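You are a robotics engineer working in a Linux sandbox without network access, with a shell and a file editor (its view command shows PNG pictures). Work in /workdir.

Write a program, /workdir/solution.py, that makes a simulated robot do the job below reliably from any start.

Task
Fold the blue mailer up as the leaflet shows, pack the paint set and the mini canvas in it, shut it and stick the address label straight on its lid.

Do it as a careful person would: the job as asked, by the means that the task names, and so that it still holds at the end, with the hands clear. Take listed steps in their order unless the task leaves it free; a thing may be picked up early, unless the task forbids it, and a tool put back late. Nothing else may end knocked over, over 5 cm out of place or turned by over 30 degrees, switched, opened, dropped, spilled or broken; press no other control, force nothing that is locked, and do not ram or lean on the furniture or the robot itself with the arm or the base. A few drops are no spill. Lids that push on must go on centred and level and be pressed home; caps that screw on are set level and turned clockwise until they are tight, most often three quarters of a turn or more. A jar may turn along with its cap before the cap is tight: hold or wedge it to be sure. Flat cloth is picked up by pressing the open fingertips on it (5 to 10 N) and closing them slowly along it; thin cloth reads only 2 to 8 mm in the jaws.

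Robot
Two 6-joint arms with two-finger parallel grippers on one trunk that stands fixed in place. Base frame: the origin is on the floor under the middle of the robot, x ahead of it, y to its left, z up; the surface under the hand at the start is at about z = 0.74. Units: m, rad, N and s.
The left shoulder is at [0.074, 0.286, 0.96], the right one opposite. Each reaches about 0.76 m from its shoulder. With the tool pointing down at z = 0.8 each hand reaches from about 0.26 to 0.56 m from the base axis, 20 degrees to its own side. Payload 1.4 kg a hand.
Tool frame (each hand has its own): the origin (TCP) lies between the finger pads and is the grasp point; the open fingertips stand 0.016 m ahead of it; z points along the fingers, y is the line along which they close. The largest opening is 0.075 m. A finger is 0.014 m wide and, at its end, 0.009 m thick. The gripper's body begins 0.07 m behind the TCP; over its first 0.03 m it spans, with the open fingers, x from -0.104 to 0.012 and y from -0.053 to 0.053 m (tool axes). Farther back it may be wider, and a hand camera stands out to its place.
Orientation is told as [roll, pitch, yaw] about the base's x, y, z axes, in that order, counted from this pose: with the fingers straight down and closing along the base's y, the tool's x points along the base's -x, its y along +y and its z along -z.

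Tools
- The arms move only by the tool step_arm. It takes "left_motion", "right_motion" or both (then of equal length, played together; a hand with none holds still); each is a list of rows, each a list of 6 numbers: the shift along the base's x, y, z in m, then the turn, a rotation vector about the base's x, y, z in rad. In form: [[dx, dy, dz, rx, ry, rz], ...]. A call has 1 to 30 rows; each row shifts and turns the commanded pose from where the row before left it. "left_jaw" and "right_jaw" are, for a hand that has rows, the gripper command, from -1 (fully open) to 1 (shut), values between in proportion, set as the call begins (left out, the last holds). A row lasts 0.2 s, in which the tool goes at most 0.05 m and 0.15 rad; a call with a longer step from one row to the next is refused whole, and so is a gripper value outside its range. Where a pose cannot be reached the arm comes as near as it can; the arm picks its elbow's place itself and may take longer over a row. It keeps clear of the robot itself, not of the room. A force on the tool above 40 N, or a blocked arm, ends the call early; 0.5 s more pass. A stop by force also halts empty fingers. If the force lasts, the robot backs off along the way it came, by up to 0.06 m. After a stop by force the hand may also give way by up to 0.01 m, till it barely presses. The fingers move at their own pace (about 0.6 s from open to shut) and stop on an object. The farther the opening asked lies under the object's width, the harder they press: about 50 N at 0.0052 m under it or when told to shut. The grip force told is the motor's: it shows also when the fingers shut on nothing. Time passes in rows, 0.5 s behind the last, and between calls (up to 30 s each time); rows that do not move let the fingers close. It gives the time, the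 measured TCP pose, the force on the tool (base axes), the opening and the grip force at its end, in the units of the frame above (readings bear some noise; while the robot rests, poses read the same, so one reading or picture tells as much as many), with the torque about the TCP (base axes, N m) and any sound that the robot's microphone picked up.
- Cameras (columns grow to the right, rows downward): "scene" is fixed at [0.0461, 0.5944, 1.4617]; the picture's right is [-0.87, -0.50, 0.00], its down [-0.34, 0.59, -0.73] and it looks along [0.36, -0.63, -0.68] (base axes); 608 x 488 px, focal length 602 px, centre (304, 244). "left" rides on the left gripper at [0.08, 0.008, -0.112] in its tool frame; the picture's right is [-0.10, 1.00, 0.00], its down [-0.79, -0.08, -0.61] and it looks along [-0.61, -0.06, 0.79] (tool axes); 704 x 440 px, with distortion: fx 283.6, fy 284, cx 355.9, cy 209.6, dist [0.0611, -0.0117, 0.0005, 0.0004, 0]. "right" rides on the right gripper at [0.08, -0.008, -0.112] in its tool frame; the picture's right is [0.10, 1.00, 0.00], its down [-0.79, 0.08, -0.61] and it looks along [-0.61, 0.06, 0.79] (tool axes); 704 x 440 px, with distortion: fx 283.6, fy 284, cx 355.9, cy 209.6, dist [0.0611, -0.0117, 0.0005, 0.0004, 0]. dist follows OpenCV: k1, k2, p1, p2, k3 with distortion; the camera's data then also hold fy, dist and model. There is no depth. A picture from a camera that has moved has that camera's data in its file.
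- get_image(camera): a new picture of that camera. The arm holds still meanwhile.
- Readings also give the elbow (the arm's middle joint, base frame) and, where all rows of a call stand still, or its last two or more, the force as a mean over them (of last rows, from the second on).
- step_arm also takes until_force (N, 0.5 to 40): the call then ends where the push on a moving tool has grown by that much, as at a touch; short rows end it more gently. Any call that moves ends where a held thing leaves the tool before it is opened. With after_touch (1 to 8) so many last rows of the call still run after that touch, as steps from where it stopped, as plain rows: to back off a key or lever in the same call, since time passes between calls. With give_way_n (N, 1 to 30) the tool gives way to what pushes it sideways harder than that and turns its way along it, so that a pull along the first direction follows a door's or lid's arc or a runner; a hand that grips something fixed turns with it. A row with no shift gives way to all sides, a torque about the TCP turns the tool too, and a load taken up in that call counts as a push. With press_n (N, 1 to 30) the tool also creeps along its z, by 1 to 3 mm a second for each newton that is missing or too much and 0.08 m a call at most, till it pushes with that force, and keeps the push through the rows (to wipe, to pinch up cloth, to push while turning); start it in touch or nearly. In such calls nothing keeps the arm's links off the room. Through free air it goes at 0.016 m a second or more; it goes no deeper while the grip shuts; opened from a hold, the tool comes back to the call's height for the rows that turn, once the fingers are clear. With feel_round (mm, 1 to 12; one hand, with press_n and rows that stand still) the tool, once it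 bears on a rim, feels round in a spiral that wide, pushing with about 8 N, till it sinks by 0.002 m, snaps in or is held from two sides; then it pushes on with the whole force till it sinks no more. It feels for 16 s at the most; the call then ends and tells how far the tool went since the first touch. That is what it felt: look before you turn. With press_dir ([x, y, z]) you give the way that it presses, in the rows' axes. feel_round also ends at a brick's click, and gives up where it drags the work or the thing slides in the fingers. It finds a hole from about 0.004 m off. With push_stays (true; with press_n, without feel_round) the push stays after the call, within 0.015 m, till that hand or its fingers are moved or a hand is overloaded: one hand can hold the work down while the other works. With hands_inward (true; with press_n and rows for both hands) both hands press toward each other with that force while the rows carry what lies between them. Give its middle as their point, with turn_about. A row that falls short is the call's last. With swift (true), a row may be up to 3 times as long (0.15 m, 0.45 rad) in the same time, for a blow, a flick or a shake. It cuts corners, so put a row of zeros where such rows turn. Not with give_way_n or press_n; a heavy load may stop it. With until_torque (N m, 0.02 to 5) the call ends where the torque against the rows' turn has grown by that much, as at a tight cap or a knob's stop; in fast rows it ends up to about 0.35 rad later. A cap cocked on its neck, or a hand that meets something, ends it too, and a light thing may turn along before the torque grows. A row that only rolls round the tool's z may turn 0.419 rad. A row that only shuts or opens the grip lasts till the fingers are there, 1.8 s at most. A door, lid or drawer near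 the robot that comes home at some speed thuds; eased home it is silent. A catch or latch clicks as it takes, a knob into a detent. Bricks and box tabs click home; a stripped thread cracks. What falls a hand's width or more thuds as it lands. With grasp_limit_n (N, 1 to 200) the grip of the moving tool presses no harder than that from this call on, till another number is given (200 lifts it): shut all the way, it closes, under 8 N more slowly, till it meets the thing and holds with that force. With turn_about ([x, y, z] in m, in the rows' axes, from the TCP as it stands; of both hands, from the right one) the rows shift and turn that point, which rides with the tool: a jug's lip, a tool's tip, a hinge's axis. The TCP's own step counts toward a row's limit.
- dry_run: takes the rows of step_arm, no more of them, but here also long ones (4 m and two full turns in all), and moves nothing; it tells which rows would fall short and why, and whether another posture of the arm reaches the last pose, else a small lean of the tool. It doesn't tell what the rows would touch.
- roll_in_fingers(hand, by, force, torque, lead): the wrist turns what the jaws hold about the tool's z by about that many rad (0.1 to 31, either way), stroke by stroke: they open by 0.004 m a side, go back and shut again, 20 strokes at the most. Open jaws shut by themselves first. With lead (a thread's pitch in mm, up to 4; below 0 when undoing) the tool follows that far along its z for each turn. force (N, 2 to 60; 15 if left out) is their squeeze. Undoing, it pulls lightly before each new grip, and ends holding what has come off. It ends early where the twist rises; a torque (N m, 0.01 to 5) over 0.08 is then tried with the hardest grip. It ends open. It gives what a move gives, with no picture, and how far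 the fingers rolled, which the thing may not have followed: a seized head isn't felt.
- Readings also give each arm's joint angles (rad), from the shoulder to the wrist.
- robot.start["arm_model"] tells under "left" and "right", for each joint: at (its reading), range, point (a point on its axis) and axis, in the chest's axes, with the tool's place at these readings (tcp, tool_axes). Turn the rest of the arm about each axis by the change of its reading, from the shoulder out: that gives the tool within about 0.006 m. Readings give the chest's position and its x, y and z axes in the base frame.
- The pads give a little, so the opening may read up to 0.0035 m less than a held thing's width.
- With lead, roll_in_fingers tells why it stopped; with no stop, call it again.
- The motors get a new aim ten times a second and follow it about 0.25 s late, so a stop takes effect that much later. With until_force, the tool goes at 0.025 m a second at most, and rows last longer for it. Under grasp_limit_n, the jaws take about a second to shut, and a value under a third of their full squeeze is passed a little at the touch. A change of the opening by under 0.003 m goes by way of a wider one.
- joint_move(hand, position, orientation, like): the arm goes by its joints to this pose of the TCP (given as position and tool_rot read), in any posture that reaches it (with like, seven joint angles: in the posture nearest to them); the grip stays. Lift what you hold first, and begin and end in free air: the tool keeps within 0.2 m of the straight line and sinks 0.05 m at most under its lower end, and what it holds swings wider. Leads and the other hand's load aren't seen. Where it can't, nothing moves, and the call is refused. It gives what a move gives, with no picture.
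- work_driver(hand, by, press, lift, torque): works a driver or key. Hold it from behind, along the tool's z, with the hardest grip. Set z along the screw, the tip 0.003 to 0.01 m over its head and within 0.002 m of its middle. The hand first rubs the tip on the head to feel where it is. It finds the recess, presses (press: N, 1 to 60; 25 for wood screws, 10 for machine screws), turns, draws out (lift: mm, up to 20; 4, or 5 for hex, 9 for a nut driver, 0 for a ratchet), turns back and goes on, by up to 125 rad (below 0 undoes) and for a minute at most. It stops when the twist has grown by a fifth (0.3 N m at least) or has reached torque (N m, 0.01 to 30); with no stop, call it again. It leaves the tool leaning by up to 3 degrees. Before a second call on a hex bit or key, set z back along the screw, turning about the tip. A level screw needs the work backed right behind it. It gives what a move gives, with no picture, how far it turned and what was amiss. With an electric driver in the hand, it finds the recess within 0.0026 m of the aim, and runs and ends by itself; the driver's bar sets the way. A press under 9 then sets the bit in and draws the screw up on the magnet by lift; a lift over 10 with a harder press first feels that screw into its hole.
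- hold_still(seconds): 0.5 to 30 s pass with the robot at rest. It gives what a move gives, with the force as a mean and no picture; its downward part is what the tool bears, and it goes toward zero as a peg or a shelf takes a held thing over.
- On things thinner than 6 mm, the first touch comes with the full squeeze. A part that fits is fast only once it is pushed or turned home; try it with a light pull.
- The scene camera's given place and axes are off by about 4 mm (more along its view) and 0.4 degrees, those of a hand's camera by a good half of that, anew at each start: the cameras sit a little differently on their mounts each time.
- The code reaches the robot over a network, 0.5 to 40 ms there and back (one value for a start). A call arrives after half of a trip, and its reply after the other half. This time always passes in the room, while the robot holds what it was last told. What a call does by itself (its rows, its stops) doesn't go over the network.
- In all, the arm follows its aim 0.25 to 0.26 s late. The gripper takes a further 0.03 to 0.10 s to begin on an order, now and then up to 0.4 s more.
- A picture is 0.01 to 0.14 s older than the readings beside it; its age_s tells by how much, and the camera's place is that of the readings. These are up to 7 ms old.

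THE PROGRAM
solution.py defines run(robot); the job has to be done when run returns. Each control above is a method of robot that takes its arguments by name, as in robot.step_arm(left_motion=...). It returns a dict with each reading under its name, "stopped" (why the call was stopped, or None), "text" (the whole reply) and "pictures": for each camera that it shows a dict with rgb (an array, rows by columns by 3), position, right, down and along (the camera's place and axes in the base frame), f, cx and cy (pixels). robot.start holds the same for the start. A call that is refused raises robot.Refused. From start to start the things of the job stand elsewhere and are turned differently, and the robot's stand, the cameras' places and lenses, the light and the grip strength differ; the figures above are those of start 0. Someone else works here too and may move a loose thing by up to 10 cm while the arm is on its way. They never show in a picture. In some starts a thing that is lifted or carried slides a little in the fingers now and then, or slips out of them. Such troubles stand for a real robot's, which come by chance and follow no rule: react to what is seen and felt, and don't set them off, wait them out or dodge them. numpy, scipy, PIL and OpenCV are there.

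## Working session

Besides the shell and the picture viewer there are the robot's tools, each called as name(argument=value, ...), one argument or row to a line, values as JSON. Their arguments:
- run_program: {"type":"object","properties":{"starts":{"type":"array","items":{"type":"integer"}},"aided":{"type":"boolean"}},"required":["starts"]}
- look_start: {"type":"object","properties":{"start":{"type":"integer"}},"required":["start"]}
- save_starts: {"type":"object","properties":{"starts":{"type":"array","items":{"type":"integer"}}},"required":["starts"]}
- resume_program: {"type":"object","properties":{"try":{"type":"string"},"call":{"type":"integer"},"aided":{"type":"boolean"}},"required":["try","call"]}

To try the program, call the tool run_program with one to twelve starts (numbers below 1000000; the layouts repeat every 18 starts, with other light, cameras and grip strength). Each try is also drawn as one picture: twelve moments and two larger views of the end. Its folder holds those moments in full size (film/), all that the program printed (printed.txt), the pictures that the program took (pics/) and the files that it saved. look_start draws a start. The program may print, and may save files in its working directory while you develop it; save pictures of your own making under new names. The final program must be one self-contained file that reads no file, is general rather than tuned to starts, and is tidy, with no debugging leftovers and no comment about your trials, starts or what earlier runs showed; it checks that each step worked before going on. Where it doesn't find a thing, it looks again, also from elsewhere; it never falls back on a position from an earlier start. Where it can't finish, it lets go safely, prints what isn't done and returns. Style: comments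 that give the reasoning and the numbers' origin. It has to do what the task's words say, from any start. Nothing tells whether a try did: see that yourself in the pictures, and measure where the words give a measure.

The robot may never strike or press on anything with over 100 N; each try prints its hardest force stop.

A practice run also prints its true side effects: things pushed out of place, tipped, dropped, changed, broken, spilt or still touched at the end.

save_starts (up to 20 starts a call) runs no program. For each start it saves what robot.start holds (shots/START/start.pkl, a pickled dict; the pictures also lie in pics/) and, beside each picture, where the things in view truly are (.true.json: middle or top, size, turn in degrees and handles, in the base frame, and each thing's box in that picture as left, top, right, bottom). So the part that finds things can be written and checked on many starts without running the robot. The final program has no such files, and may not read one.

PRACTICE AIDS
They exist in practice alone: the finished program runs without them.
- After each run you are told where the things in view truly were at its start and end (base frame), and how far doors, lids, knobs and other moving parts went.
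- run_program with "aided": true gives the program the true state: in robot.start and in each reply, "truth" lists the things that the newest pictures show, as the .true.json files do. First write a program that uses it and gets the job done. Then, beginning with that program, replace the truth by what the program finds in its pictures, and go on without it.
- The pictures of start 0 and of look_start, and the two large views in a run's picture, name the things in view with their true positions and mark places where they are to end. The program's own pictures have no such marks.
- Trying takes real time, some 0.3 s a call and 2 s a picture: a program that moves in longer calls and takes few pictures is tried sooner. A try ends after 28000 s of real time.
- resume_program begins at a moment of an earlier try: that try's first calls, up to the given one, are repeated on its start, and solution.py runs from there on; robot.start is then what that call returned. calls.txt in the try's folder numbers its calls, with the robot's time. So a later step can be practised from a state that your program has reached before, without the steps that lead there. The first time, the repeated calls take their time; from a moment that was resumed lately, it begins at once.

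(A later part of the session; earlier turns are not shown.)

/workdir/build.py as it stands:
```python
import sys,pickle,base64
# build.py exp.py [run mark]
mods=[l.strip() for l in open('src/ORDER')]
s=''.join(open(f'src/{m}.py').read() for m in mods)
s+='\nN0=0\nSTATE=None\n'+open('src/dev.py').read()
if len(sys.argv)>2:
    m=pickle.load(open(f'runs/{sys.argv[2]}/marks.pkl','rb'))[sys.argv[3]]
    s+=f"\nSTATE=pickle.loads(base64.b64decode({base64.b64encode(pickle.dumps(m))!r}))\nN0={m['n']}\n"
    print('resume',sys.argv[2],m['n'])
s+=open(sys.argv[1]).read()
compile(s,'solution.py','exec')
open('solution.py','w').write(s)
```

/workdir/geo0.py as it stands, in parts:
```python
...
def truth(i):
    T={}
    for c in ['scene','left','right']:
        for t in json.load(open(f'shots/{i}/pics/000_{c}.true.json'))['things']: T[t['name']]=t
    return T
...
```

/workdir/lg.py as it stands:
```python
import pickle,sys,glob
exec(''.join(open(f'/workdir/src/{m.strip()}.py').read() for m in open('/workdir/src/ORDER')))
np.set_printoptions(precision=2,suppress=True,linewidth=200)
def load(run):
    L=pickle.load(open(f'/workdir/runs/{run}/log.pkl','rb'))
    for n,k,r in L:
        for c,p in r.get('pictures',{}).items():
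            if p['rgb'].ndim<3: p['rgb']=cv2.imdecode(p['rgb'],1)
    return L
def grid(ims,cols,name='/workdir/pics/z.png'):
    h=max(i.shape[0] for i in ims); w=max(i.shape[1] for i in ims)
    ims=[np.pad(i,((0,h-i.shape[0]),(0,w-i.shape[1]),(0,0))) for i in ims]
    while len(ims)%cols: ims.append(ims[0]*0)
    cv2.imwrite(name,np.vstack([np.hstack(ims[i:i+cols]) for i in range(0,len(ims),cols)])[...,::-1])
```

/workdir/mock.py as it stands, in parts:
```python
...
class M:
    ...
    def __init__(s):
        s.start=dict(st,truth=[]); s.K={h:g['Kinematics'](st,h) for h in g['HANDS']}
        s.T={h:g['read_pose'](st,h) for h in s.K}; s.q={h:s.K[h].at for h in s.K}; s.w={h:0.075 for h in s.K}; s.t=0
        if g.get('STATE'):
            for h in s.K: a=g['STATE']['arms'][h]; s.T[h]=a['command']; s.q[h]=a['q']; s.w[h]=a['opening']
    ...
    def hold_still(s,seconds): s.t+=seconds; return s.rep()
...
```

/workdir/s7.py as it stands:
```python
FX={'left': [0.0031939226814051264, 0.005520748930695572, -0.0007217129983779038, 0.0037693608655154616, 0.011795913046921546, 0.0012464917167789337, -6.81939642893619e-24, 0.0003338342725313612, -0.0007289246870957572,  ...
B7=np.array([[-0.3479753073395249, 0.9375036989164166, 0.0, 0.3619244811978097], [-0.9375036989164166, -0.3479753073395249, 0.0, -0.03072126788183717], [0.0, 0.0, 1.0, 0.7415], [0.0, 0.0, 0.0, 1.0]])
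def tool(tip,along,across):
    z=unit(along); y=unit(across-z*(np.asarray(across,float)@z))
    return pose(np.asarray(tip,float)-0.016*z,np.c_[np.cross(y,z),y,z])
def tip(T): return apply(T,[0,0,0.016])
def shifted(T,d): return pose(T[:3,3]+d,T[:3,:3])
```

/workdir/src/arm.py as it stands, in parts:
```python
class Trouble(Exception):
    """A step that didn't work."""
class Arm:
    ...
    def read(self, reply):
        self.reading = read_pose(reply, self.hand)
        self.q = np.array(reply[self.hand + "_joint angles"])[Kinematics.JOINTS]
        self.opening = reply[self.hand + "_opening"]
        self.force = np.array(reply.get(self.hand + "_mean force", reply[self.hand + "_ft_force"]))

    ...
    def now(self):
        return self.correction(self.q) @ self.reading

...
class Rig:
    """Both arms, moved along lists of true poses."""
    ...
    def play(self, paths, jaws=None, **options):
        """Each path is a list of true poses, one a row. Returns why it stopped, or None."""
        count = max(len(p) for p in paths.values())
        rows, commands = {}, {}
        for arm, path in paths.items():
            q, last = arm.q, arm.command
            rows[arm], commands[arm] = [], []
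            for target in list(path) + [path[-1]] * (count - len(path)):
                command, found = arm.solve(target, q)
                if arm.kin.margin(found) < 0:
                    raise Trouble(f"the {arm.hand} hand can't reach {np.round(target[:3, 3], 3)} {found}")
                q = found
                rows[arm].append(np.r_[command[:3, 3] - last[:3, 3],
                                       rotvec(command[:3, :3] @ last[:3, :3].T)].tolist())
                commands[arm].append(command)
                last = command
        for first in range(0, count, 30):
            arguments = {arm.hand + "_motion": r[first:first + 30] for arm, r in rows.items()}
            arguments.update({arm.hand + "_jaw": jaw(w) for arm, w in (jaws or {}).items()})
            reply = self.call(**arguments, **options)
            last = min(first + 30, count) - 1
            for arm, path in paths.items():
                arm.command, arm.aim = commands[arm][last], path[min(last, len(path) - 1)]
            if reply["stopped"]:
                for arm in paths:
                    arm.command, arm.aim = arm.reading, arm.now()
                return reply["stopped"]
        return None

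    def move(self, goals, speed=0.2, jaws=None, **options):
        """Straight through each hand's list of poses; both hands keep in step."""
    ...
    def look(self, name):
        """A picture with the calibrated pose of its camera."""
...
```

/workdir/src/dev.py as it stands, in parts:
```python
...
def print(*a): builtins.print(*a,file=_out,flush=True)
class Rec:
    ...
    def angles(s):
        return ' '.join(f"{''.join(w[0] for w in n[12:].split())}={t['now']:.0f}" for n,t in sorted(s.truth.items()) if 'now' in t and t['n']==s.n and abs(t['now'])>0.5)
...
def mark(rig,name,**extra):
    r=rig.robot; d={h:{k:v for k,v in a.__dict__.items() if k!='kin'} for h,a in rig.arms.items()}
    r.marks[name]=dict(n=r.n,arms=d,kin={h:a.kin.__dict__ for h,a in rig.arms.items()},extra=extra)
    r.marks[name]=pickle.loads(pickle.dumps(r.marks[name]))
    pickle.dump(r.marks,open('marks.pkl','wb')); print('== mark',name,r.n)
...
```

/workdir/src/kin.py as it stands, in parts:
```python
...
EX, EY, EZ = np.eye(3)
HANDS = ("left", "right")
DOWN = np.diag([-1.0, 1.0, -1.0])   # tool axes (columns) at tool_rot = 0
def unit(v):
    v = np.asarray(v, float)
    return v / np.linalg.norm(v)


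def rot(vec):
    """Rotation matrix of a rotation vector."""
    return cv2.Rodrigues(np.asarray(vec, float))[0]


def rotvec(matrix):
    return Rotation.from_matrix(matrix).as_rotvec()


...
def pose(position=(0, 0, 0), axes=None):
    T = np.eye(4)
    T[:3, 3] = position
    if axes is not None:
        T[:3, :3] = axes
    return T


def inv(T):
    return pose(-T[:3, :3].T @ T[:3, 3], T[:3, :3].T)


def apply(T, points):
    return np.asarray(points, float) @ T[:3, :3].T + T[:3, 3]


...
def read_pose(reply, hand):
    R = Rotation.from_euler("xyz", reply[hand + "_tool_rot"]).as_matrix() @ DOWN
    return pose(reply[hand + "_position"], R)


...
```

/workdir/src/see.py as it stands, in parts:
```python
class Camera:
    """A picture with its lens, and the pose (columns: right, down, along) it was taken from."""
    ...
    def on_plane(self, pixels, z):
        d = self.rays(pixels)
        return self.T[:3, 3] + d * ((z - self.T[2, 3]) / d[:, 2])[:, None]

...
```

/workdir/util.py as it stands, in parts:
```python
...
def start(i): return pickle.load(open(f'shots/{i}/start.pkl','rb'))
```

View /workdir/pics/z.png

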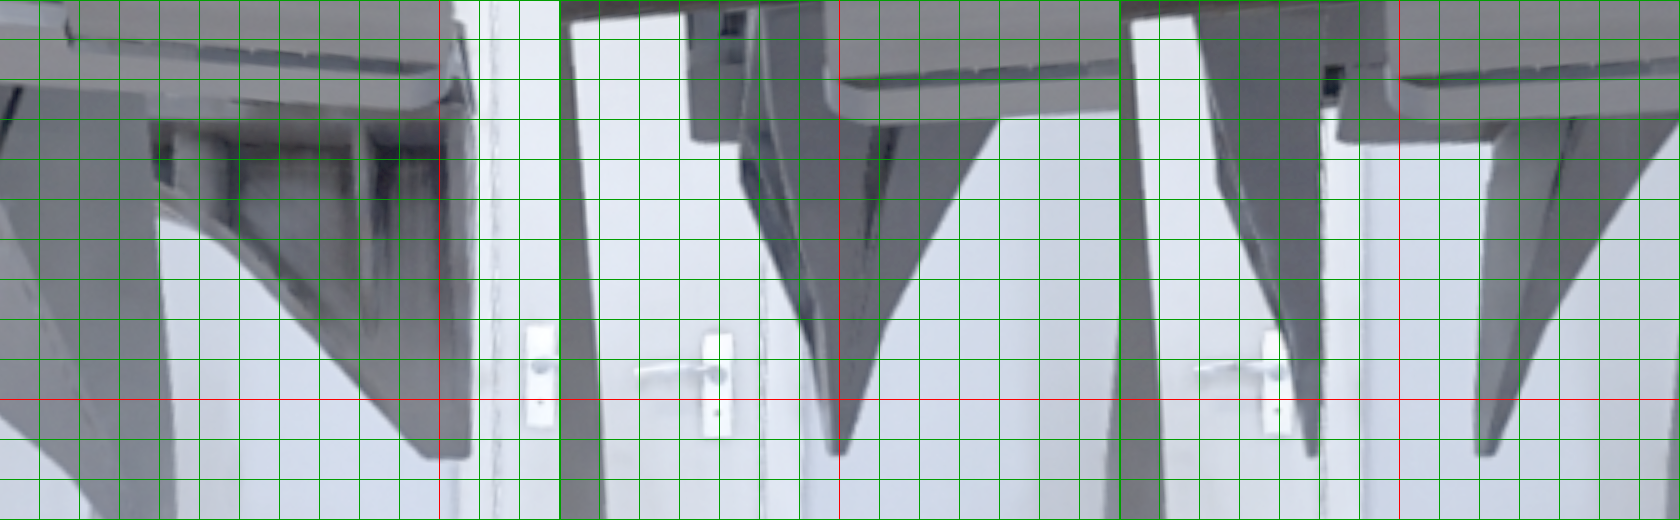

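```bash
cd /workdir; cat s7.py - > exp3.py <<'E'
def main(robot):
    rig=Rig(robot); L,R=rig.left,rig.right
    for h,a in rig.arms.items(): a.fix=np.array(FX[h]); a.aim=a.now()
    B=B7.copy(); B[2,3]=0.74
    def bt(p,z,y): return B@tool(np.array(p)/1000,z,y)
    def st(a): return apply(inv(B),tip(a.now()))*1000, a.force@B[:3,:3]
    def show(t):
        rig.look('scene'); print(t,'L',*st(L),robot.angles(),robot.truth['blue mailer']['centre'],robot.truth['blue mailer']['yaw'],robot.truth['blue mailer']['tilt'])
    hz=np.array([-0.6,0,-0.8]); hy=-np.array([0.5,-1,0])*[1,1,1]
    # tool y of a hand that points forward is base +y = -u
    hy=np.array([0,-1.,0])
    lz=unit([0.0,0.15,-1]); ly=np.array([-1.,0,0])
    rig.move({R:bt((60,25,60),hz,hy),L:bt((-40,-122,60),lz,ly)},jaws={R:0,L:0})
    rig.move({R:bt((60,25,-2),hz,hy)},speed=0.05); print('hold',*st(R))
    rig.move({L:bt((-40,-122,-3),lz,ly)},speed=0.05); show('down')
    mark(rig,'a')
    rig.move({L:bt((-40,-110,-3),lz,ly)},speed=0.02); show('push')
    def arc(a,r=54):
        a=np.radians(a); return bt((-40,-49-7-r*np.cos(a),-3+r*np.sin(a)),lz,ly)
    for a in (5,10,20,40):
        rig.move({L:arc(a)},speed=0.02); show(a)
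    rig.move({L:bt((-40,-85,15),lz,ly)},speed=0.05); show('under')
    for v in (-75,-56,-45,-35,-25,-15):
        rig.move({L:bt((-40,v,35),lz,ly)},speed=0.05); show(('in',v))
        rig.move({L:bt((-40,-125,35),lz,ly)},speed=0.1); show('   out')
        rig.move({L:bt((-40,-125,10),lz,ly)},speed=0.1)
        rig.move({L:bt((-40,-85,15),lz,ly)},speed=0.1)
    rig.move({L:bt((-40,-125,35),lz,ly)},speed=0.1)
    for k in (2,5,20,30):
        robot.hold_still(seconds=k); show(('wait',k))
E
python3 build.py exp3.py; sed -i "s/s.start=dict(st,truth=\[\])/s.start=dict(st,truth=[dict(name='blue mailer',centre=[0,0,0],yaw=0,tilt=0)])/" mock.py; python3 mock.py 7
```

```text
('wait', 2) L [ -40. -125.   35.] [0. 0. 0.]  [0, 0, 0] 0 0
('wait', 5) L [ -40. -125.   35.] [0. 0. 0.]  [0, 0, 0] 0 0
('wait', 20) L [ -40. -125.   35.] [0. 0. 0.]  [0, 0, 0] 0 0
('wait', 30) L [ -40. -125.   35.] [0. 0. 0.]  [0, 0, 0] 0 0
```

run_program(
  starts=[7],
  aided=true,
)

```text
start 7: the program ran to its end; ended at 107 s after 61 calls; force stops 0; side effects: post mailer is still touched; picture: runs/006_start7/film.png
truly, at the start (base frame, m): blue mailer middle [0.362, -0.031, 0.741], turned -110.0 degrees; paint set middle [0.493, -0.265, 0.75], turned 102.0 degrees; blue mailer inside top [0.366, -0.032, 0.743], turned -110.0 degrees; mini canvas middle [0.409, -0.436, 0.748], turned 106.0 degrees; address label middle [0.53, 0.19, 0.815], turned -84.0 degrees; easel cheek middle [0.381, -0.558, 0.827], turned -90.0 degrees; easel cheek middle [0.381, -0.6, 0.827], turned -90.0 degrees; cross bar middle [0.38, -0.642, 0.764], turned 0.0 degrees; easel parts holder middle [0.38, -0.6, 0.749], turned -90.0 degrees; easel foot middle [0.375, -0.785, 0.752],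 turned -90.0 degrees; blue mailer left inner wall middle [0.425, 0.141, 0.741], turned to 0.0 degrees (shut 90.0, open 0.0); blue mailer left front ear middle [0.327, 0.096, 0.741], turned to -0.0 degrees (shut 90.0, open 0.0); blue mailer left wall top middle [0.414, 0.111, 0.741], turned to 0.0 degrees (shut 90.0, open 0.0); label feeder middle [0.577, 0.194, 0.777], turned -84.0 degrees; blue mailer left outer wall middle [0.403, 0.08, 0.741], turned to -0.0 degrees (shut 90.0, open 0.0); blue mailer right inner wall middle [0.298, -0.202, 0.741], turned to -0.0 degrees (shut 90.0, open 0.0)
truly, at the end (base frame, m): blue mailer middle [0.367, -0.024, 0.741], turned -110.0 degrees; paint set middle [0.494, -0.264, 0.749], turned 101.0 degrees; blue mailer inside top [0.371, -0.026, 0.743], turned -110.0 degrees; mini canvas middle [0.409, -0.436, 0.748], turned 106.0 degrees; address label middle [0.53, 0.19, 0.815], turned -84.0 degrees; blue mailer right outer wall middle [0.326, -0.135, 0.742], turned to 0.1 degrees (shut 90.0, open 0.0); blue mailer right back ear middle [0.402, -0.151, 0.742], turned to 0.1 degrees (shut 90.0, open 0.0); blue mailer right wall top middle [0.314, -0.166, 0.742], turned to -0.0 degrees (shut 90.0, open 0.0); blue mailer back wall middle [0.441, -0.052, 0.742], turned to 0.0 degrees (shut 90.0, open 0.0); blue mailer front wall middle [0.294, 0.003, 0.742], turned to 0.1 degrees (shut 90.0, open 0.0); blue mailer right front ear middle [0.258, -0.097, 0.742], turned to 0.0 degrees (shut 90.0, open 0.0); blue mailer left front ear middle [0.332, 0.102, 0.742], turned to -0.0 degrees (shut 90.0, open 0.0); blue mailer right inner wall middle [0.303, -0.196, 0.742], turned to -0.0 degrees (shut 90.0, open 0.0); blue mailer right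 lid wing middle [0.478, -0.171, 0.742], turned to 0.0 degrees (shut 90.0, open 0.0); blue mailer lid middle [0.513, -0.079, 0.742], turned to -0.0 degrees (shut 90.0, open 0.0); blue mailer left outer wall middle [0.408, 0.086, 0.742], turned to 0.1 degrees (shut 90.0, open 0.0)
truly, parts that move: blue mailer left inner wall turns from 90 (shut) to 0 (open) degrees: 0 at the start, 0 to 0 on the way, 0 at the end; blue mailer left front ear turns from 90 (shut) to 0 (open) degrees: -0 at the start, -0 to -0 on the way, -0 at the end; blue mailer left wall top turns from 90 (shut) to 0 (open) degrees: 0 at the start, 0 to 0 on the way, 0 at the end; blue mailer left outer wall turns from 90 (shut) to 0 (open) degrees: -0 at the start, -0 to 0.2 on the way, 0.1 at the end; blue mailer right inner wall turns from 90 (shut) to 0 (open) degrees: -0 at the start, -0 to -0 on the way, -0 at the end; blue mailer right outer wall turns from 90 (shut) to 0 (open) degrees: -0 at the start, -0 to 0.1 on the way, 0.1 at the end; blue mailer right back ear turns from 90 (shut) to 0 (open) degrees: 0 at the start, 0 to 0.1 on the way, 0.1 at the end; blue mailer front wall turns from 90 (shut) to 0 (open) degrees: 0 at the start, 0 to 0.2 on the way, 0.1 at the end
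```

```bash
cd /workdir; cat $(ls -d runs/* | tail -1)/out.txt
```

```text
hold [57.36 24.01  3.08] [ 9.2  -3.52 21.4 ]
down L [ -39.85 -123.14   11.29] [ 0.4  -0.49  1.4 ]  [0.364, -0.029, 0.741] -111.0 0
== mark a 4
push L [ -38.11 -110.36   10.37] [-0.31 -2.89  1.7 ]  [0.364, -0.028, 0.741] -111.0 0
5 L [ -38.51 -110.88   12.68] [ 0.89 -0.95 -2.9 ]  [0.364, -0.028, 0.741] -111.0 0
10 L [ -39.04 -110.32   17.7 ] [ 0.83 -0.23 -2.8 ]  [0.364, -0.028, 0.741] -111.0 0
20 L [ -39.38 -107.55   26.65] [ 1.06 -0.57 -1.6 ]  [0.364, -0.028, 0.741] -111.0 0
40 L [-40.02 -98.04  42.41] [-0.72 -1.23 -1.3 ]  [0.364, -0.028, 0.741] -111.0 0
under L [-39.54 -86.71  27.83] [-2.13 -5.48  2.4 ]  [0.365, -0.028, 0.741] -111.0 0
('in', -75) L [-40.16 -76.1   45.3 ] [ 0.43 -0.59 -2.4 ]  [0.365, -0.028, 0.741] -111.0 0
   out L [ -40.01 -125.8    45.54] [ 1.63  5.09 -0.9 ]  [0.365, -0.028, 0.741] -111.0 0
('in', -56) L [-39.46 -54.87  47.38] [-3.07 -4.66  0.2 ]  [0.365, -0.027, 0.741] -111.0 0
   out L [ -39.82 -126.26   49.06] [ 2.21  3.81 -1.2 ]  [0.365, -0.027, 0.741] -111.0 0
('in', -45) L [-40.55 -44.76  48.47] [-1.35 -4.98  1.2 ]  [0.365, -0.027, 0.741] -111.0 0
   out L [ -40.84 -126.72   46.45] [ 1.64  3.92 -1.2 ]  [0.365, -0.027, 0.741] -111.0 0
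('in', -35) L [-40.83 -34.47  49.54] [-2.22 -4.66 -0.3 ]  [0.365, -0.027, 0.741] -111.0 0
   out L [ -39.65 -126.74   47.35] [ 2.82  3.61 -1.9 ]  [0.365, -0.027, 0.741] -111.0 0
('in', -25) L [-39.84 -24.45  50.21] [-2.02 -5.76  0.5 ]  [0.365, -0.026, 0.741] -111.0 0
   out L [ -39.12 -126.1    48.96] [ 0.95  4.62 -1.1 ]  [0.366, -0.026, 0.741] -111.0 0
('in', -15) L [-39.05 -15.03  49.98] [-2.47 -5.72  1.3 ]  [0.366, -0.026, 0.741] -111.0 0
   out L [ -38.9  -126.44   47.55] [ 1.21  4.5  -1.3 ]  [0.366, -0.026, 0.741] -111.0 0
('wait', 2) L [ -38.36 -125.13   48.76] [ 2.38  4.51 -1.6 ]  [0.366, -0.026, 0.741] -111.0 0
('wait', 5) L [ -38.36 -125.13   48.76] [ 2.38  4.51 -1.6 ]  [0.366, -0.026, 0.741] -111.0 0
('wait', 20) L [ -38.36 -125.13   48.76] [ 2.38  4.51 -1.6 ]  [0.366, -0.025, 0.741] -111.0 0
('wait', 30) L [ -38.36 -125.13   48.76] [ 2.38  4.51 -1.6 ]  [0.367, -0.024, 0.741] -110.0 0
```

```bash
cd /workdir; python3 - <<'E'
from lg import *
L=load('006_start7')
C={h:read_pose(L[0][2],h) for h in HANDS}
for n,k,r in L[1:6]:
    if n!='step_arm': continue
    for h in HANDS:
        for row in k.get(h+'_motion',[]): C[h]=pose(C[h][:3,3]+row[:3],rot(row[3:])@C[h][:3,:3])
        M=read_pose(r,h); print(h,len(k.get(h+'_motion',[])),(M[:3,3]-C[h][:3,3])*1000,np.degrees(rotvec(M[:3,:3]@C[h][:3,:3].T)))
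    print([l for l in r['text'].splitlines() if not any(l.startswith(p) for p in ('left_','right_','chest'))], r['left_joint angles'],r['right_joint angles'])
E
```

```text
left 13 [-0.72 -0.05 -0.48] [-0.07  0.13 -0.21]
right 13 [-0.41 -0.87 -2.15] [-0.42  0.21 -0.19]
['t: 3.5', "left joints allow a turn about the tool's z of: [1.92, -1.571]", "right joints allow a turn about the tool's z of: [2.793, -1.396]"] [0.873, 0.377, 0.0, 2.037, 0.592, 1.627, 0.511] [0.459, 0.272, 0.0, 2.307, 0.04, 1.124, -0.688]
left 0 [-0.62 -0.35 -0.68] [-0.17  0.04 -0.1 ]
right 7 [0.02 2.62 5.06] [0.72 0.32 0.08]
['t: 5.4', "right joints allow a turn about the tool's z of: [2.793, -1.396]"] [0.871, 0.377, 0.0, 2.037, 0.59, 1.627, 0.511] [0.459, 0.466, 0.0, 2.358, -0.216, 1.105, -0.681]
left 7 [-1.12  0.38 14.23] [-0.13  0.06 -0.1 ]
right 0 [0.02 2.72 5.06] [0.72 0.32 0.08]
['t: 7.2', "left hand out of reach, approached as far as the arm can: row 6 (row 6: the arm would meet the robot's body; short by 0.004 m and 0.0 rad)", "left joints allow a turn about the tool's z of: [1.571, -1.571]"] [0.873, 0.494, 0.0, 2.1, 0.41, 1.627, 0.513] [0.459, 0.466, 0.0, 2.358, -0.216, 1.105, -0.681]
left 4 [-1.04 -1.47 13.32] [-0.44 -0.11  0.15]
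right 0 [0.12 2.82 5.06] [0.82 0.28 0.14]
['t: 8.6', "left joints allow a turn about the tool's z of: [1.745, -1.571]"] [0.859, 0.525, 0.0, 2.051, 0.422, 1.627, 0.504] [0.459, 0.466, 0.0, 2.358, -0.216, 1.105, -0.681]
```

```bash
cd /workdir; python3 - <<'E'
from lg import *
st=pickle.load(open('shots/7/start.pkl','rb')); c=Camera(st['pictures']['scene'])
for z in (0.86,0.89): print(c.on_plane([(71,403),(540,338),(549,472),(314,472)],z).round(3).tolist())
st=pickle.load(open('shots/15/start.pkl','rb')); c=Camera(st['pictures']['scene'])
for z in (0.86,0.89): print(c.on_plane([(98,1240-976),(66,1378-976),(543,1462-976),(300,1407-976)],z).round(3).tolist())
st=pickle.load(open('shots/10/start.pkl','rb')); c=Camera(st['pictures']['scene'])
for z in (0.86,0.89): print(c.on_plane([(1140-608,158),(1010-608,300),(1150-608,300),(1136-608,322)],z).round(3).tolist())
E
cat s7.py - > exp4.py <<'E'
def main(robot):
    rig=Rig(robot); L,R=rig.left,rig.right
    def ok(a,T):
        A=a.command; r=robot.dry_run(**{a.hand+'_motion':[np.r_[T[:3,3]-A[:3,3],rotvec(T[:3,:3]@A[:3,:3].T)].tolist()]})
        return r['text']
    for name,Rm in (('down',DOWN),('yaw-90',rot(EZ*-1.57)@DOWN),('yaw+60',rot(EZ*1.0)@DOWN),('yaw-140',rot(EZ*-2.4)@DOWN),('fwd30',rot(EY*-0.52)@DOWN),('right45',rot(EX*-0.78)@DOWN),('yaw-90 fwd40',rot(EY*-0.7)@rot(EZ*-1.57)@DOWN)):
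      for z in (0.756,0.80):
        rig.move({L:pose([0.36,0.03,0.9],Rm)})
        lo,hi=0.12,0.36
        for i in range(6):
            m=(lo+hi)/2; t=ok(L,pose([m,0.03,z],Rm))
            if 'short' in t: lo=m; why=t
            else: hi=m
        print(name,z,round(hi,3),why[40:130])
E
python3 build.py exp4.py
```

```text
[[0.153, 0.437, 0.86], [0.158, -0.468, 0.86], [-0.08, -0.429, 0.86], [-0.025, -0.002, 0.86]]
[[0.154, 0.423, 0.89], [0.159, -0.454, 0.89], [-0.072, -0.417, 0.89], [-0.019, -0.002, 0.89]]
[[0.182, 0.433, 0.86], [-0.075, 0.429, 0.86], [-0.071, -0.442, 0.86], [-0.053, -0.001, 0.86]]
[[0.18, 0.42, 0.89], [-0.069, 0.416, 0.89], [-0.065, -0.427, 0.89], [-0.047, 0.0, 0.89]]
[[-0.075, -0.429, 0.86], [0.162, 0.006, 0.86], [-0.063, -0.044, 0.86], [-0.038, 0.006, 0.86]]
[[-0.062, -0.387, 0.89], [0.164, 0.029, 0.89], [-0.051, -0.018, 0.89], [-0.027, 0.029, 0.89]]
```

run_program(
  starts=[7],
)

```text
start 7: the program ran to its end; ended at 13 s after 42 calls; force stops 0; side effects: none; picture: runs/007_start7/film.png
truly, at the start (base frame, m): blue mailer middle [0.362, -0.031, 0.741], turned -110.0 degrees; paint set middle [0.493, -0.265, 0.75], turned 102.0 degrees; blue mailer inside top [0.366, -0.032, 0.743], turned -110.0 degrees; mini canvas middle [0.409, -0.436, 0.748], turned 106.0 degrees; address label middle [0.53, 0.19, 0.815], turned -84.0 degrees; easel cheek middle [0.381, -0.558, 0.827], turned -90.0 degrees; easel cheek middle [0.381, -0.6, 0.827], turned -90.0 degrees; cross bar middle [0.38, -0.642, 0.764], turned 0.0 degrees; easel parts holder middle [0.38, -0.6, 0.749], turned -90.0 degrees; easel foot middle [0.375, -0.785, 0.752], turned -90.0 degrees; blue mailer left inner wall middle [0.425, 0.141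, 0.741], turned to 0.0 degrees (shut 90.0, open 0.0); blue mailer left front ear middle [0.327, 0.096, 0.741], turned to -0.0 degrees (shut 90.0, open 0.0); blue mailer left wall top middle [0.414, 0.111, 0.741], turned to 0.0 degrees (shut 90.0, open 0.0); label feeder middle [0.577, 0.194, 0.777], turned -84.0 degrees; blue mailer left outer wall middle [0.403, 0.08, 0.741], turned to -0.0 degrees (shut 90.0, open 0.0); blue mailer right inner wall middle [0.298, -0.202, 0.741], turned to -0.0 degrees (shut 90.0, open 0.0)
truly, at the end (base frame, m): blue mailer middle [0.362, -0.031, 0.741], turned -110.0 degrees; paint set middle [0.493, -0.265, 0.75], turned 102.0 degrees; blue mailer inside top [0.366, -0.032, 0.743], turned -110.0 degrees; mini canvas middle [0.409, -0.436, 0.748], turned 106.0 degrees; address label middle [0.53, 0.19, 0.815], turned -84.0 degrees; blue mailer left outer wall middle [0.403, 0.08, 0.741], turned to -0.0 degrees (shut 90.0, open 0.0); blue mailer left front ear middle [0.327, 0.096, 0.741], turned to -0.0 degrees (shut 90.0, open 0.0); blue mailer front wall middle [0.289, -0.004, 0.741], turned to 0.0 degrees (shut 90.0, open 0.0); blue mailer left wall top middle [0.414, 0.111, 0.741], turned to 0.0 degrees (shut 90.0, open 0.0); easel cheek middle [0.381, -0.558, 0.827], turned -90.0 degrees; easel cheek middle [0.381, -0.6, 0.827], turned -90.0 degrees; blue mailer left back ear middle [0.471, 0.042, 0.741], turned to 0.0 degrees (shut 90.0, open 0.0); blue mailer back wall middle [0.436, -0.058, 0.741], turned to -0.0 degrees (shut 90.0, open 0.0); blue mailer left inner wall middle [0.425, 0.141, 0.741], turned to 0.0 degrees (shut 90.0, open 0.0); cross bar middle [0.38, -0.642, 0.764], turned 0.0 degrees; blue mailer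 right front ear middle [0.253, -0.104, 0.741], turned to -0.0 degrees (shut 90.0, open 0.0)
truly, parts that move: blue mailer left inner wall turns from 90 (shut) to 0 (open) degrees: 0 at the start, 0 to 0 on the way, 0 at the end; blue mailer left front ear turns from 90 (shut) to 0 (open) degrees: -0 at the start, -0 to -0 on the way, -0 at the end; blue mailer left wall top turns from 90 (shut) to 0 (open) degrees: 0 at the start, 0 to 0 on the way, 0 at the end; blue mailer left outer wall turns from 90 (shut) to 0 (open) degrees: -0 at the start, -0 to -0 on the way, -0 at the end; blue mailer right inner wall turns from 90 (shut) to 0 (open) degrees: -0 at the start, -0 to -0 on the way, -0 at the end; blue mailer front wall turns from 90 (shut) to 0 (open) degrees: 0 at the start, 0 to 0 on the way, 0 at the end; blue mailer left back ear turns from 90 (shut) to 0 (open) degrees: 0 at the start, 0 to 0 on the way, 0 at the end; blue mailer back wall turns from 90 (shut) to 0 (open) degrees: -0 at the start, -0 to -0 on the way, -0 at the end
EXC
```

```bash
cd /workdir; cat $(ls -d runs/* | tail -1)/out.txt
```

```text
down 0.756 0.172 : the arm would meet the robot's body; short by 0.007 m and 0.0 rad; no clear posture reac
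down 0.8 0.169 : the arm would meet the robot's body; short by 0.007 m and 0.0 rad; no clear posture reac
yaw-90 0.756 0.229 : the arm would meet the robot's body; short by 0.005 m and 0.0 rad; no clear posture reac
yaw-90 0.8 0.229 : the arm would meet the robot's body; short by 0.004 m and 0.0 rad; no clear posture reac
yaw+60 0.756 0.221 : the arm would meet the robot's body; short by 0.004 m and 0.0 rad; no clear posture reac
yaw+60 0.8 0.221 : the arm would meet the robot's body; short by 0.005 m and 0.0 rad; no clear posture reac
Traceback (most recent call last):
  File "solution.py", line 398, in run
    try: main(rec)
         ~~~~^^^^^
  File "solution.py", line 416, in main
    rig.move({L:pose([0.36,0.03,0.9],Rm)})
    ~~~~~~~~^^^^^^^^^^^^^^^^^^^^^^^^^^^^^^
  File "solution.py", line 276, in move
    return self.play(paths, jaws, **options)
           ~~~~~~~~~^^^^^^^^^^^^^^^^^^^^^^^^
  File "solution.py", line 246, in play
    raise Trouble(f"the {arm.hand} hand can't reach {np.round(target[:3, 3], 3)} {found}")
<run_path>.Trouble: the left hand can't reach [0.36 0.03 0.9 ] [0.64 0.43 1.61 1.09 1.57 2.17]
```

```bash
cd /workdir; python3 - <<'E'
s=open('src/arm.py').read()
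s=s.replace('''            if reply["stopped"]:
                for arm in paths:
                    arm.command, arm.aim = arm.reading, arm.now()
                return reply["stopped"]
''','''            if reply["stopped"]:
                for arm in paths:
                    arm.command, arm.aim = arm.reading, arm.now()
                return reply["stopped"]
            if "out of reach" in reply["text"]:
                raise Trouble(next(l for l in reply["text"].splitlines() if "out of reach" in l))
''')
open('src/arm.py','w').write(s)
s=open('exp3.py').read()
s=s.replace("lz=unit([0.0,0.15,-1])","lz=unit([0.0,0.0,-1])").replace("ly=np.array([-1.,0,0])","ly=np.array([0,1.,0])").replace("hy=np.array([0,-1.,0])","hy=np.array([0,-1.,0])").replace("(60,25,-2)","(60,25,0.5)").replace("-40","-55")
open('exp3.py','w').write(s)
E
python3 build.py exp3.py; python3 mock.py 7
```

```text
('wait', 2) L [ -55. -125.   35.] [0. 0. 0.]  [0, 0, 0] 0 0
('wait', 5) L [ -55. -125.   35.] [0. 0. 0.]  [0, 0, 0] 0 0
('wait', 20) L [ -55. -125.   35.] [0. 0. 0.]  [0, 0, 0] 0 0
('wait', 30) L [ -55. -125.   35.] [0. 0. 0.]  [0, 0, 0] 0 0
```

run_program(
  starts=[7],
  aided=true,
)

```text
start 7: the program ran to its end; ended at 43 s after 47 calls; force stops 0; side effects: post mailer is still touched; picture: runs/008_start7/film.png
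truly, at the start (base frame, m): blue mailer middle [0.362, -0.031, 0.741], turned -110.0 degrees; paint set middle [0.493, -0.265, 0.75], turned 102.0 degrees; blue mailer inside top [0.366, -0.032, 0.743], turned -110.0 degrees; mini canvas middle [0.409, -0.436, 0.748], turned 106.0 degrees; address label middle [0.53, 0.19, 0.815], turned -84.0 degrees; easel cheek middle [0.381, -0.558, 0.827], turned -90.0 degrees; easel cheek middle [0.381, -0.6, 0.827], turned -90.0 degrees; cross bar middle [0.38, -0.642, 0.764], turned 0.0 degrees; easel parts holder middle [0.38, -0.6, 0.749], turned -90.0 degrees; easel foot middle [0.375, -0.785, 0.752], turned -90.0 degrees; blue mailer left inner wall middle [0.425, 0.141, 0.741], turned to 0.0 degrees (shut 90.0, open 0.0); blue mailer left front ear middle [0.327, 0.096, 0.741], turned to -0.0 degrees (shut 90.0, open 0.0); blue mailer left wall top middle [0.414, 0.111, 0.741], turned to 0.0 degrees (shut 90.0, open 0.0); label feeder middle [0.577, 0.194, 0.777], turned -84.0 degrees; blue mailer left outer wall middle [0.403, 0.08, 0.741], turned to -0.0 degrees (shut 90.0, open 0.0); blue mailer right inner wall middle [0.298, -0.202, 0.741], turned to -0.0 degrees (shut 90.0, open 0.0)
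truly, at the end (base frame, m): blue mailer middle [0.366, -0.029, 0.741], turned -111.0 degrees; paint set middle [0.495, -0.265, 0.75], turned 100.0 degrees; blue mailer inside top [0.37, -0.031, 0.743], turned -111.0 degrees; mini canvas middle [0.409, -0.436, 0.748], turned 106.0 degrees; address label middle [0.53, 0.19, 0.815], turned -84.0 degrees; blue mailer right outer wall middle [0.324, -0.139, 0.742], turned to 0.0 degrees (shut 90.0, open 0.0); blue mailer right back ear middle [0.4, -0.156, 0.742], turned to 0.0 degrees (shut 90.0, open 0.0); blue mailer left front ear middle [0.332, 0.097, 0.742], turned to 0.0 degrees (shut 90.0, open 0.0); blue mailer front wall middle [0.293, -0.001, 0.742], turned to 1.1 degrees (shut 90.0, open 0.0); blue mailer back wall middle [0.44, -0.057, 0.742], turned to 0.0 degrees (shut 90.0, open 0.0); blue mailer right wall top middle [0.313, -0.17, 0.742], turned to -0.0 degrees (shut 90.0, open 0.0); blue mailer left outer wall middle [0.408, 0.081, 0.742], turned to 0.0 degrees (shut 90.0, open 0.0); blue mailer right front ear middle [0.256, -0.101, 0.742], turned to 0.0 degrees (shut 90.0, open 0.0); blue mailer left wall top middle [0.42, 0.112, 0.742], turned to 0.0 degrees (shut 90.0, open 0.0); blue mailer right inner wall middle [0.301, -0.2, 0.742], turned to -0.0 degrees (shut 90.0, open 0.0); blue mailer right lid wing middle [0.476, -0.176, 0.741], turned to -0.0 degrees (shut 90.0, open 0.0)
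truly, parts that move: blue mailer left inner wall turns from 90 (shut) to 0 (open) degrees: 0 at the start, 0 to 0 on the way, 0 at the end; blue mailer left front ear turns from 90 (shut) to 0 (open) degrees: -0 at the start, -0 to -0 on the way, 0 at the end; blue mailer left wall top turns from 90 (shut) to 0 (open) degrees: 0 at the start, 0 to 0 on the way, 0 at the end; blue mailer left outer wall turns from 90 (shut) to 0 (open) degrees: -0 at the start, -0 to -0 on the way, 0 at the end; blue mailer right inner wall turns from 90 (shut) to 0 (open) degrees: -0 at the start, -0 to -0 on the way, -0 at the end; blue mailer right outer wall turns from 90 (shut) to 0 (open) degrees: -0 at the start, -0 to -0 on the way, 0 at the end; blue mailer right back ear turns from 90 (shut) to 0 (open) degrees: 0 at the start, 0 to 0 on the way, 0 at the end; blue mailer front wall turns from 90 (shut) to 0 (open) degrees: 0 at the start, 0 to 1.2 on the way, 1.1 at the end
EXC
```

```bash
cd /workdir; cat $(ls -d runs/* | tail -1)/out.txt
```

```text
hold [59.31 23.85  3.79] [ 4.72 -2.09 13.6 ]
down L [ -54.87 -122.1    -1.84] [-0.76 -1.99  2.1 ]  [0.363, -0.03, 0.741] -110.0 0
== mark a 4
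push L [ -55.89 -113.25   -2.65] [-1.07 -4.02  1.4 ]  [0.363, -0.03, 0.741] -111.0 0
5 L [ -55.48 -112.89   -0.75] [ 0.03 -0.95 -2.4 ] fw=1 [0.363, -0.03, 0.741] -111.0 0
10 L [ -55.08 -110.67    4.97] [ 1.68  1.8  -2.  ] fw=1 [0.364, -0.03, 0.741] -111.0 0
20 L [ -54.76 -107.34   13.41] [-1.43 -1.6  -2.  ] fw=1 [0.364, -0.03, 0.741] -111.0 0
40 L [-54.89 -97.43  29.06] [-0.91 -1.3  -1.6 ] fw=1 [0.364, -0.03, 0.741] -111.0 0
under L [-55.23 -86.73  14.89] [-1.5  -3.44  1.5 ] fw=1 [0.364, -0.03, 0.741] -111.0 0
('in', -75) L [-55.45 -76.64  32.25] [ 0.55 -0.33 -2.4 ] fw=1 [0.364, -0.029, 0.741] -111.0 0
   out L [ -54.8  -125.44   32.7 ] [ 2.56  4.9  -1.7 ] fw=1 [0.364, -0.029, 0.741] -111.0 0
('in', -56) L [-53.84 -55.1   34.61] [-3.19 -4.92  0.9 ] fw=1 [0.364, -0.029, 0.741] -111.0 0
   out L [ -54.82 -125.33   35.52] [ 2.53  4.67 -2.2 ] fw=1 [0.364, -0.029, 0.741] -111.0 0
('in', -45) L [-54.64 -46.51  35.69] [-2.73 -4.43  1.6 ] fw=1 [0.364, -0.029, 0.741] -111.0 0
   out L [ -56.17 -125.73   33.92] [ 2.48  4.23 -1.9 ] fw=1 [0.364, -0.029, 0.741] -111.0 0
('in', -35) L [-60.03 -43.4   36.31] [-3.49 -7.27  0.1 ] fw=1 [0.364, -0.029, 0.741] -111.0 0
   out L [ -56.04 -125.79   34.42] [ 2.    4.37 -2.4 ] fw=1 [0.364, -0.029, 0.741] -111.0 0
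('in', -25) L [-64.12 -42.09  37.13] [ -5.75 -12.38   0.6 ] fw=1 [0.365, -0.029, 0.741] -111.0 0
   out L [ -55.32 -125.09   36.52] [ 2.03  3.74 -1.7 ] fw=1 [0.365, -0.029, 0.741] -111.0 0
Traceback (most recent call last):
  File "solution.py", line 400, in run
    try: main(rec)
         ~~~~^^^^^
  File "solution.py", line 434, in main
    rig.move({L:bt((-55,v,35),lz,ly)},speed=0.05); show(('in',v))
    ~~~~~~~~^^^^^^^^^^^^^^^^^^^^^^^^^^^^^^^^^^^^^
  File "solution.py", line 278, in move
    return self.play(paths, jaws, **options)
           ~~~~~~~~~^^^^^^^^^^^^^^^^^^^^^^^^
  File "solution.py", line 264, in play
    raise Trouble(next(l for l in reply["text"].splitlines() if "out of reach" in l))
<run_path>.Trouble: left hand out of reach, approached as far as the arm can: row 8 (row 8: the arm would meet the other arm; short by 0.008 m and 0.0 rad)
```

```bash
cd /workdir; cat s7.py - > exp5.py <<'E'
def main(robot):
    rig=Rig(robot); L,R=rig.left,rig.right
    for h,a in rig.arms.items(): a.fix=np.array(FX[h]); a.aim=a.now()
    B=B7.copy(); B[2,3]=0.74
    def st(a): return apply(inv(B),tip(a.now()))*1000, a.force@B[:3,:3], round(a.opening*1000,1), rig.reply[a.hand+'_gripper_force']
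    def show(a,t):
        rig.look('scene'); m=robot.truth['blue mailer']; print(t,*st(a),robot.angles(),m['centre'],m['yaw'],m['tilt'])
    def hand(o,e,sg,phi,w,s,z):
        phi=np.radians(phi); e=np.array(e,float); y=e*np.cos(phi)+EZ*np.sin(phi); zz=e*np.sin(phi)-EZ*np.cos(phi)
        return B@tool((np.array(o)+e*s+EZ*z+(w/2+9)*y)/1000,zz,sg*y)
    a=L; o=(-40,-49,0); e=(0,-1,0); sg=-1
    rig.move({a:hand(o,e,sg,-2,75,-20,40)},jaws={a:0.075})
    rig.move({a:hand(o,e,sg,-2,75,-20,-6)},speed=0.04); show(a,'down')
    mark(rig,'a')
    rig.play({a:[a.aim]*8},{a:0},grasp_limit_n=5); show(a,'squeeze')
    w=a.opening*1000; s=-20+(75-w)/2
    for phi in (2,6,10,15,20,25,30,35,40):
        rig.move({a:hand(o,e,sg,phi,a.opening*1000,s,-5)},speed=0.05); show(a,phi)
    rig.look('left')
    rig.play({a:[a.aim]*4},{a:0.075}); show(a,'open')
    rig.move({a:shifted(a.aim,EZ*0.08)},speed=0.05); show(a,'off')
    for k in (2,5,20):
        robot.hold_still(seconds=k); show(a,('wait',k))
E
python3 build.py exp5.py; python3 mock.py 7
```

```text
EXC
  File "solution.py", line 246, in play
    raise Trouble(f"the {arm.hand} hand can't reach {np.round(target[:3, 3], 3)} {found}")
sol.Trouble: the left hand can't reach [0.32 0.03 0.75] [ 0.81  1.3   0.81  1.6   1.3  -1.19]
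```

run_program(
  starts=[7],
  aided=true,
)

```text
start 7: the program ran to its end; ended at 20 s after 17 calls; force stops 0; side effects: post mailer is still touched; picture: runs/009_start7/film.png
truly, at the start (base frame, m): blue mailer middle [0.362, -0.031, 0.741], turned -110.0 degrees; paint set middle [0.493, -0.265, 0.75], turned 102.0 degrees; blue mailer inside top [0.366, -0.032, 0.743], turned -110.0 degrees; mini canvas middle [0.409, -0.436, 0.748], turned 106.0 degrees; address label middle [0.53, 0.19, 0.815], turned -84.0 degrees; easel cheek middle [0.381, -0.558, 0.827], turned -90.0 degrees; easel cheek middle [0.381, -0.6, 0.827], turned -90.0 degrees; cross bar middle [0.38, -0.642, 0.764], turned 0.0 degrees; easel parts holder middle [0.38, -0.6, 0.749], turned -90.0 degrees; easel foot middle [0.375, -0.785, 0.752], turned -90.0 degrees; blue mailer left inner wall middle [0.425, 0.141, 0.741], turned to 0.0 degrees (shut 90.0, open 0.0); blue mailer left front ear middle [0.327, 0.096, 0.741], turned to -0.0 degrees (shut 90.0, open 0.0); blue mailer left wall top middle [0.414, 0.111, 0.741], turned to 0.0 degrees (shut 90.0, open 0.0); label feeder middle [0.577, 0.194, 0.777], turned -84.0 degrees; blue mailer left outer wall middle [0.403, 0.08, 0.741], turned to -0.0 degrees (shut 90.0, open 0.0); blue mailer right inner wall middle [0.298, -0.202, 0.741], turned to -0.0 degrees (shut 90.0, open 0.0)
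truly, at the end (base frame, m): blue mailer middle [0.358, -0.027, 0.741], turned -110.0 degrees; paint set middle [0.493, -0.265, 0.749], turned 102.0 degrees; blue mailer inside top [0.362, -0.029, 0.743], turned -110.0 degrees; mini canvas middle [0.409, -0.436, 0.748], turned 106.0 degrees; address label middle [0.53, 0.19, 0.815], turned -84.0 degrees; blue mailer front wall middle [0.285, 0.0, 0.742], turned to 0.1 degrees (shut 90.0, open 0.0); blue mailer left front ear middle [0.323, 0.099, 0.742], turned to 0.0 degrees (shut 90.0, open 0.0); blue mailer left outer wall middle [0.399, 0.083, 0.741], turned to 0.0 degrees (shut 90.0, open 0.0); blue mailer left wall top middle [0.411, 0.114, 0.741], turned to 0.0 degrees (shut 90.0, open 0.0); blue mailer back wall middle [0.432, -0.055, 0.742], turned to -0.0 degrees (shut 90.0, open 0.0); blue mailer left back ear middle [0.467, 0.045, 0.742], turned to 0.1 degrees (shut 90.0, open 0.0); blue mailer right front ear middle [0.249, -0.1, 0.742], turned to 0.0 degrees (shut 90.0, open 0.0); blue mailer left inner wall middle [0.422, 0.144, 0.741], turned to -0.0 degrees (shut 90.0, open 0.0); blue mailer right outer wall middle [0.317, -0.138, 0.742], turned to 0.0 degrees (shut 90.0, open 0.0); blue mailer right back ear middle [0.394, -0.154, 0.742], turned to 0.0 degrees (shut 90.0, open 0.0); easel cheek middle [0.381, -0.558, 0.827], turned -90.0 degrees
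truly, parts that move: blue mailer left inner wall turns from 90 (shut) to 0 (open) degrees: 0 at the start, 0 to 0 on the way, -0 at the end; blue mailer left front ear turns from 90 (shut) to 0 (open) degrees: -0 at the start, -0 to -0 on the way, 0 at the end; blue mailer left wall top turns from 90 (shut) to 0 (open) degrees: 0 at the start, 0 to 0 on the way, 0 at the end; blue mailer left outer wall turns from 90 (shut) to 0 (open) degrees: -0 at the start, -0 to 0.1 on the way, 0 at the end; blue mailer right inner wall turns from 90 (shut) to 0 (open) degrees: -0 at the start, -0 to -0 on the way, -0 at the end; blue mailer front wall turns from 90 (shut) to 0 (open) degrees: 0 at the start, 0 to 9.3 on the way, 0.1 at the end; blue mailer right front ear turns from 90 (shut) to 0 (open) degrees: -0 at the start, -0 to -0 on the way, 0 at the end; blue mailer back wall turns from 90 (shut) to 0 (open) degrees: -0 at the start, -0 to -0 on the way, -0 at the end
EXC
```

```bash
cd /workdir; cat $(ls -d runs/* | tail -1)/out.txt
```

```text
down [-39.45 -75.73  -2.33] [-0.87 -3.41 12.8 ] 75.0 0.0  [0.362, -0.031, 0.741] -110.0 0
== mark a 3
squeeze [-40.02 -75.49  -2.22] [ 2.4   0.26 12.27] 66.7 3.9  [0.36, -0.03, 0.741] -110.0 0
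2 [-40.38 -76.27   0.52] [ 0.55 -6.09  9.3 ] 63.4 7.2 fw=4 [0.361, -0.03, 0.741] -110.0 0
6 [-40.24 -76.     3.3 ] [-0.35 -6.53  7.3 ] 63.2 5.7 fw=9 [0.361, -0.03, 0.741] -110.0 0
10 [-40.51 -72.31   4.82] [-1.29 -4.85  5.5 ] 46.0 0.1  [0.359, -0.029, 0.741] -110.0 0
15 [-40.13 -66.18   6.2 ] [-1.78 -6.42  2.2 ] 27.7 0.0  [0.356, -0.028, 0.742] -110.0 0
20 [-39.63 -56.81   4.04] [-3.64 -6.58  2.2 ] 0.0 0.1  [0.355, -0.027, 0.742] -110.0 0
25 [-40.87 -48.65   3.91] [-3.2  -9.19  3.7 ] 0.0 0.0  [0.358, -0.027, 0.742] -110.0 0
Traceback (most recent call last):
  File "solution.py", line 400, in run
    try: main(rec)
         ~~~~^^^^^
  File "solution.py", line 428, in main
    rig.move({a:hand(o,e,sg,phi,a.opening*1000,s,-5)},speed=0.05); show(a,phi)
    ~~~~~~~~^^^^^^^^^^^^^^^^^^^^^^^^^^^^^^^^^^^^^^^^^^^^^^^^^^^^^
  File "solution.py", line 278, in move
    return self.play(paths, jaws, **options)
           ~~~~~~~~~^^^^^^^^^^^^^^^^^^^^^^^^
  File "solution.py", line 246, in play
    raise Trouble(f"the {arm.hand} hand can't reach {np.round(target[:3, 3], 3)} {found}")
<run_path>.Trouble: the left hand can't reach [0.34 0.02 0.75] [ 0.79  1.39  0.59  1.65  1.34 -1.19]
```

```bash
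cd /workdir; python3 - <<'E'
s=open('exp5.py').read()
i=s.index("    a=L; o=")
s=s[:i]+'''    a=L; o=(-60,-49,0); e=(0,-1,0); sg=-1
    for sq,dep,step in ((5,-13,3),(8,-13,22)):
        m=robot.truth['blue mailer']; B[:2,3]=m['centre'][:2]
        rig.move({a:hand(o,e,sg,-2,75,-22,40)},jaws={a:0.075},grasp_limit_n=200)
        rig.move({a:hand(o,e,sg,-2,75,-22,-4)},speed=0.04); show(a,'down')
        rig.play({a:[a.aim]*6},{a:0},grasp_limit_n=sq); show(a,'squeeze')
        w=a.opening*1000; s=-22+(75-w)/2
        rig.move({a:hand(o,e,sg,-2,w,s,dep)},speed=0.05); show(a,'press')
        for phi in range(1 if step<10 else 22,23,step):
            rig.move({a:hand(o,e,sg,phi,w,s,dep)},speed=0.1); show(a,phi)
            if a.opening<0.05: break
        rig.look('left')
        rig.play({a:[a.aim]*4},{a:0.075}); show(a,'open')
        rig.move({a:shifted(a.aim,EZ*0.08)},speed=0.05); show(a,'off')
        robot.hold_still(seconds=5); show(a,'wait')
        if robot.truth.get('blue mailer front wall',{'now':0})['now']>3: break
'''
open('exp5.py','w').write(s)
E
python3 build.py exp5.py; python3 mock.py 7
```

```text
22 [-60.   -72.84  -9.63] [0. 0. 0.] 0.0 0  [0, 0, 0] 0 0
open [-60.   -72.84  -9.63] [0. 0. 0.] 75.0 0  [0, 0, 0] 0 0
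off [-60.   -72.84  70.37] [0. 0. 0.] 75.0 0  [0, 0, 0] 0 0
wait [-60.   -72.84  70.37] [0. 0. 0.] 75.0 0  [0, 0, 0] 0 0
```

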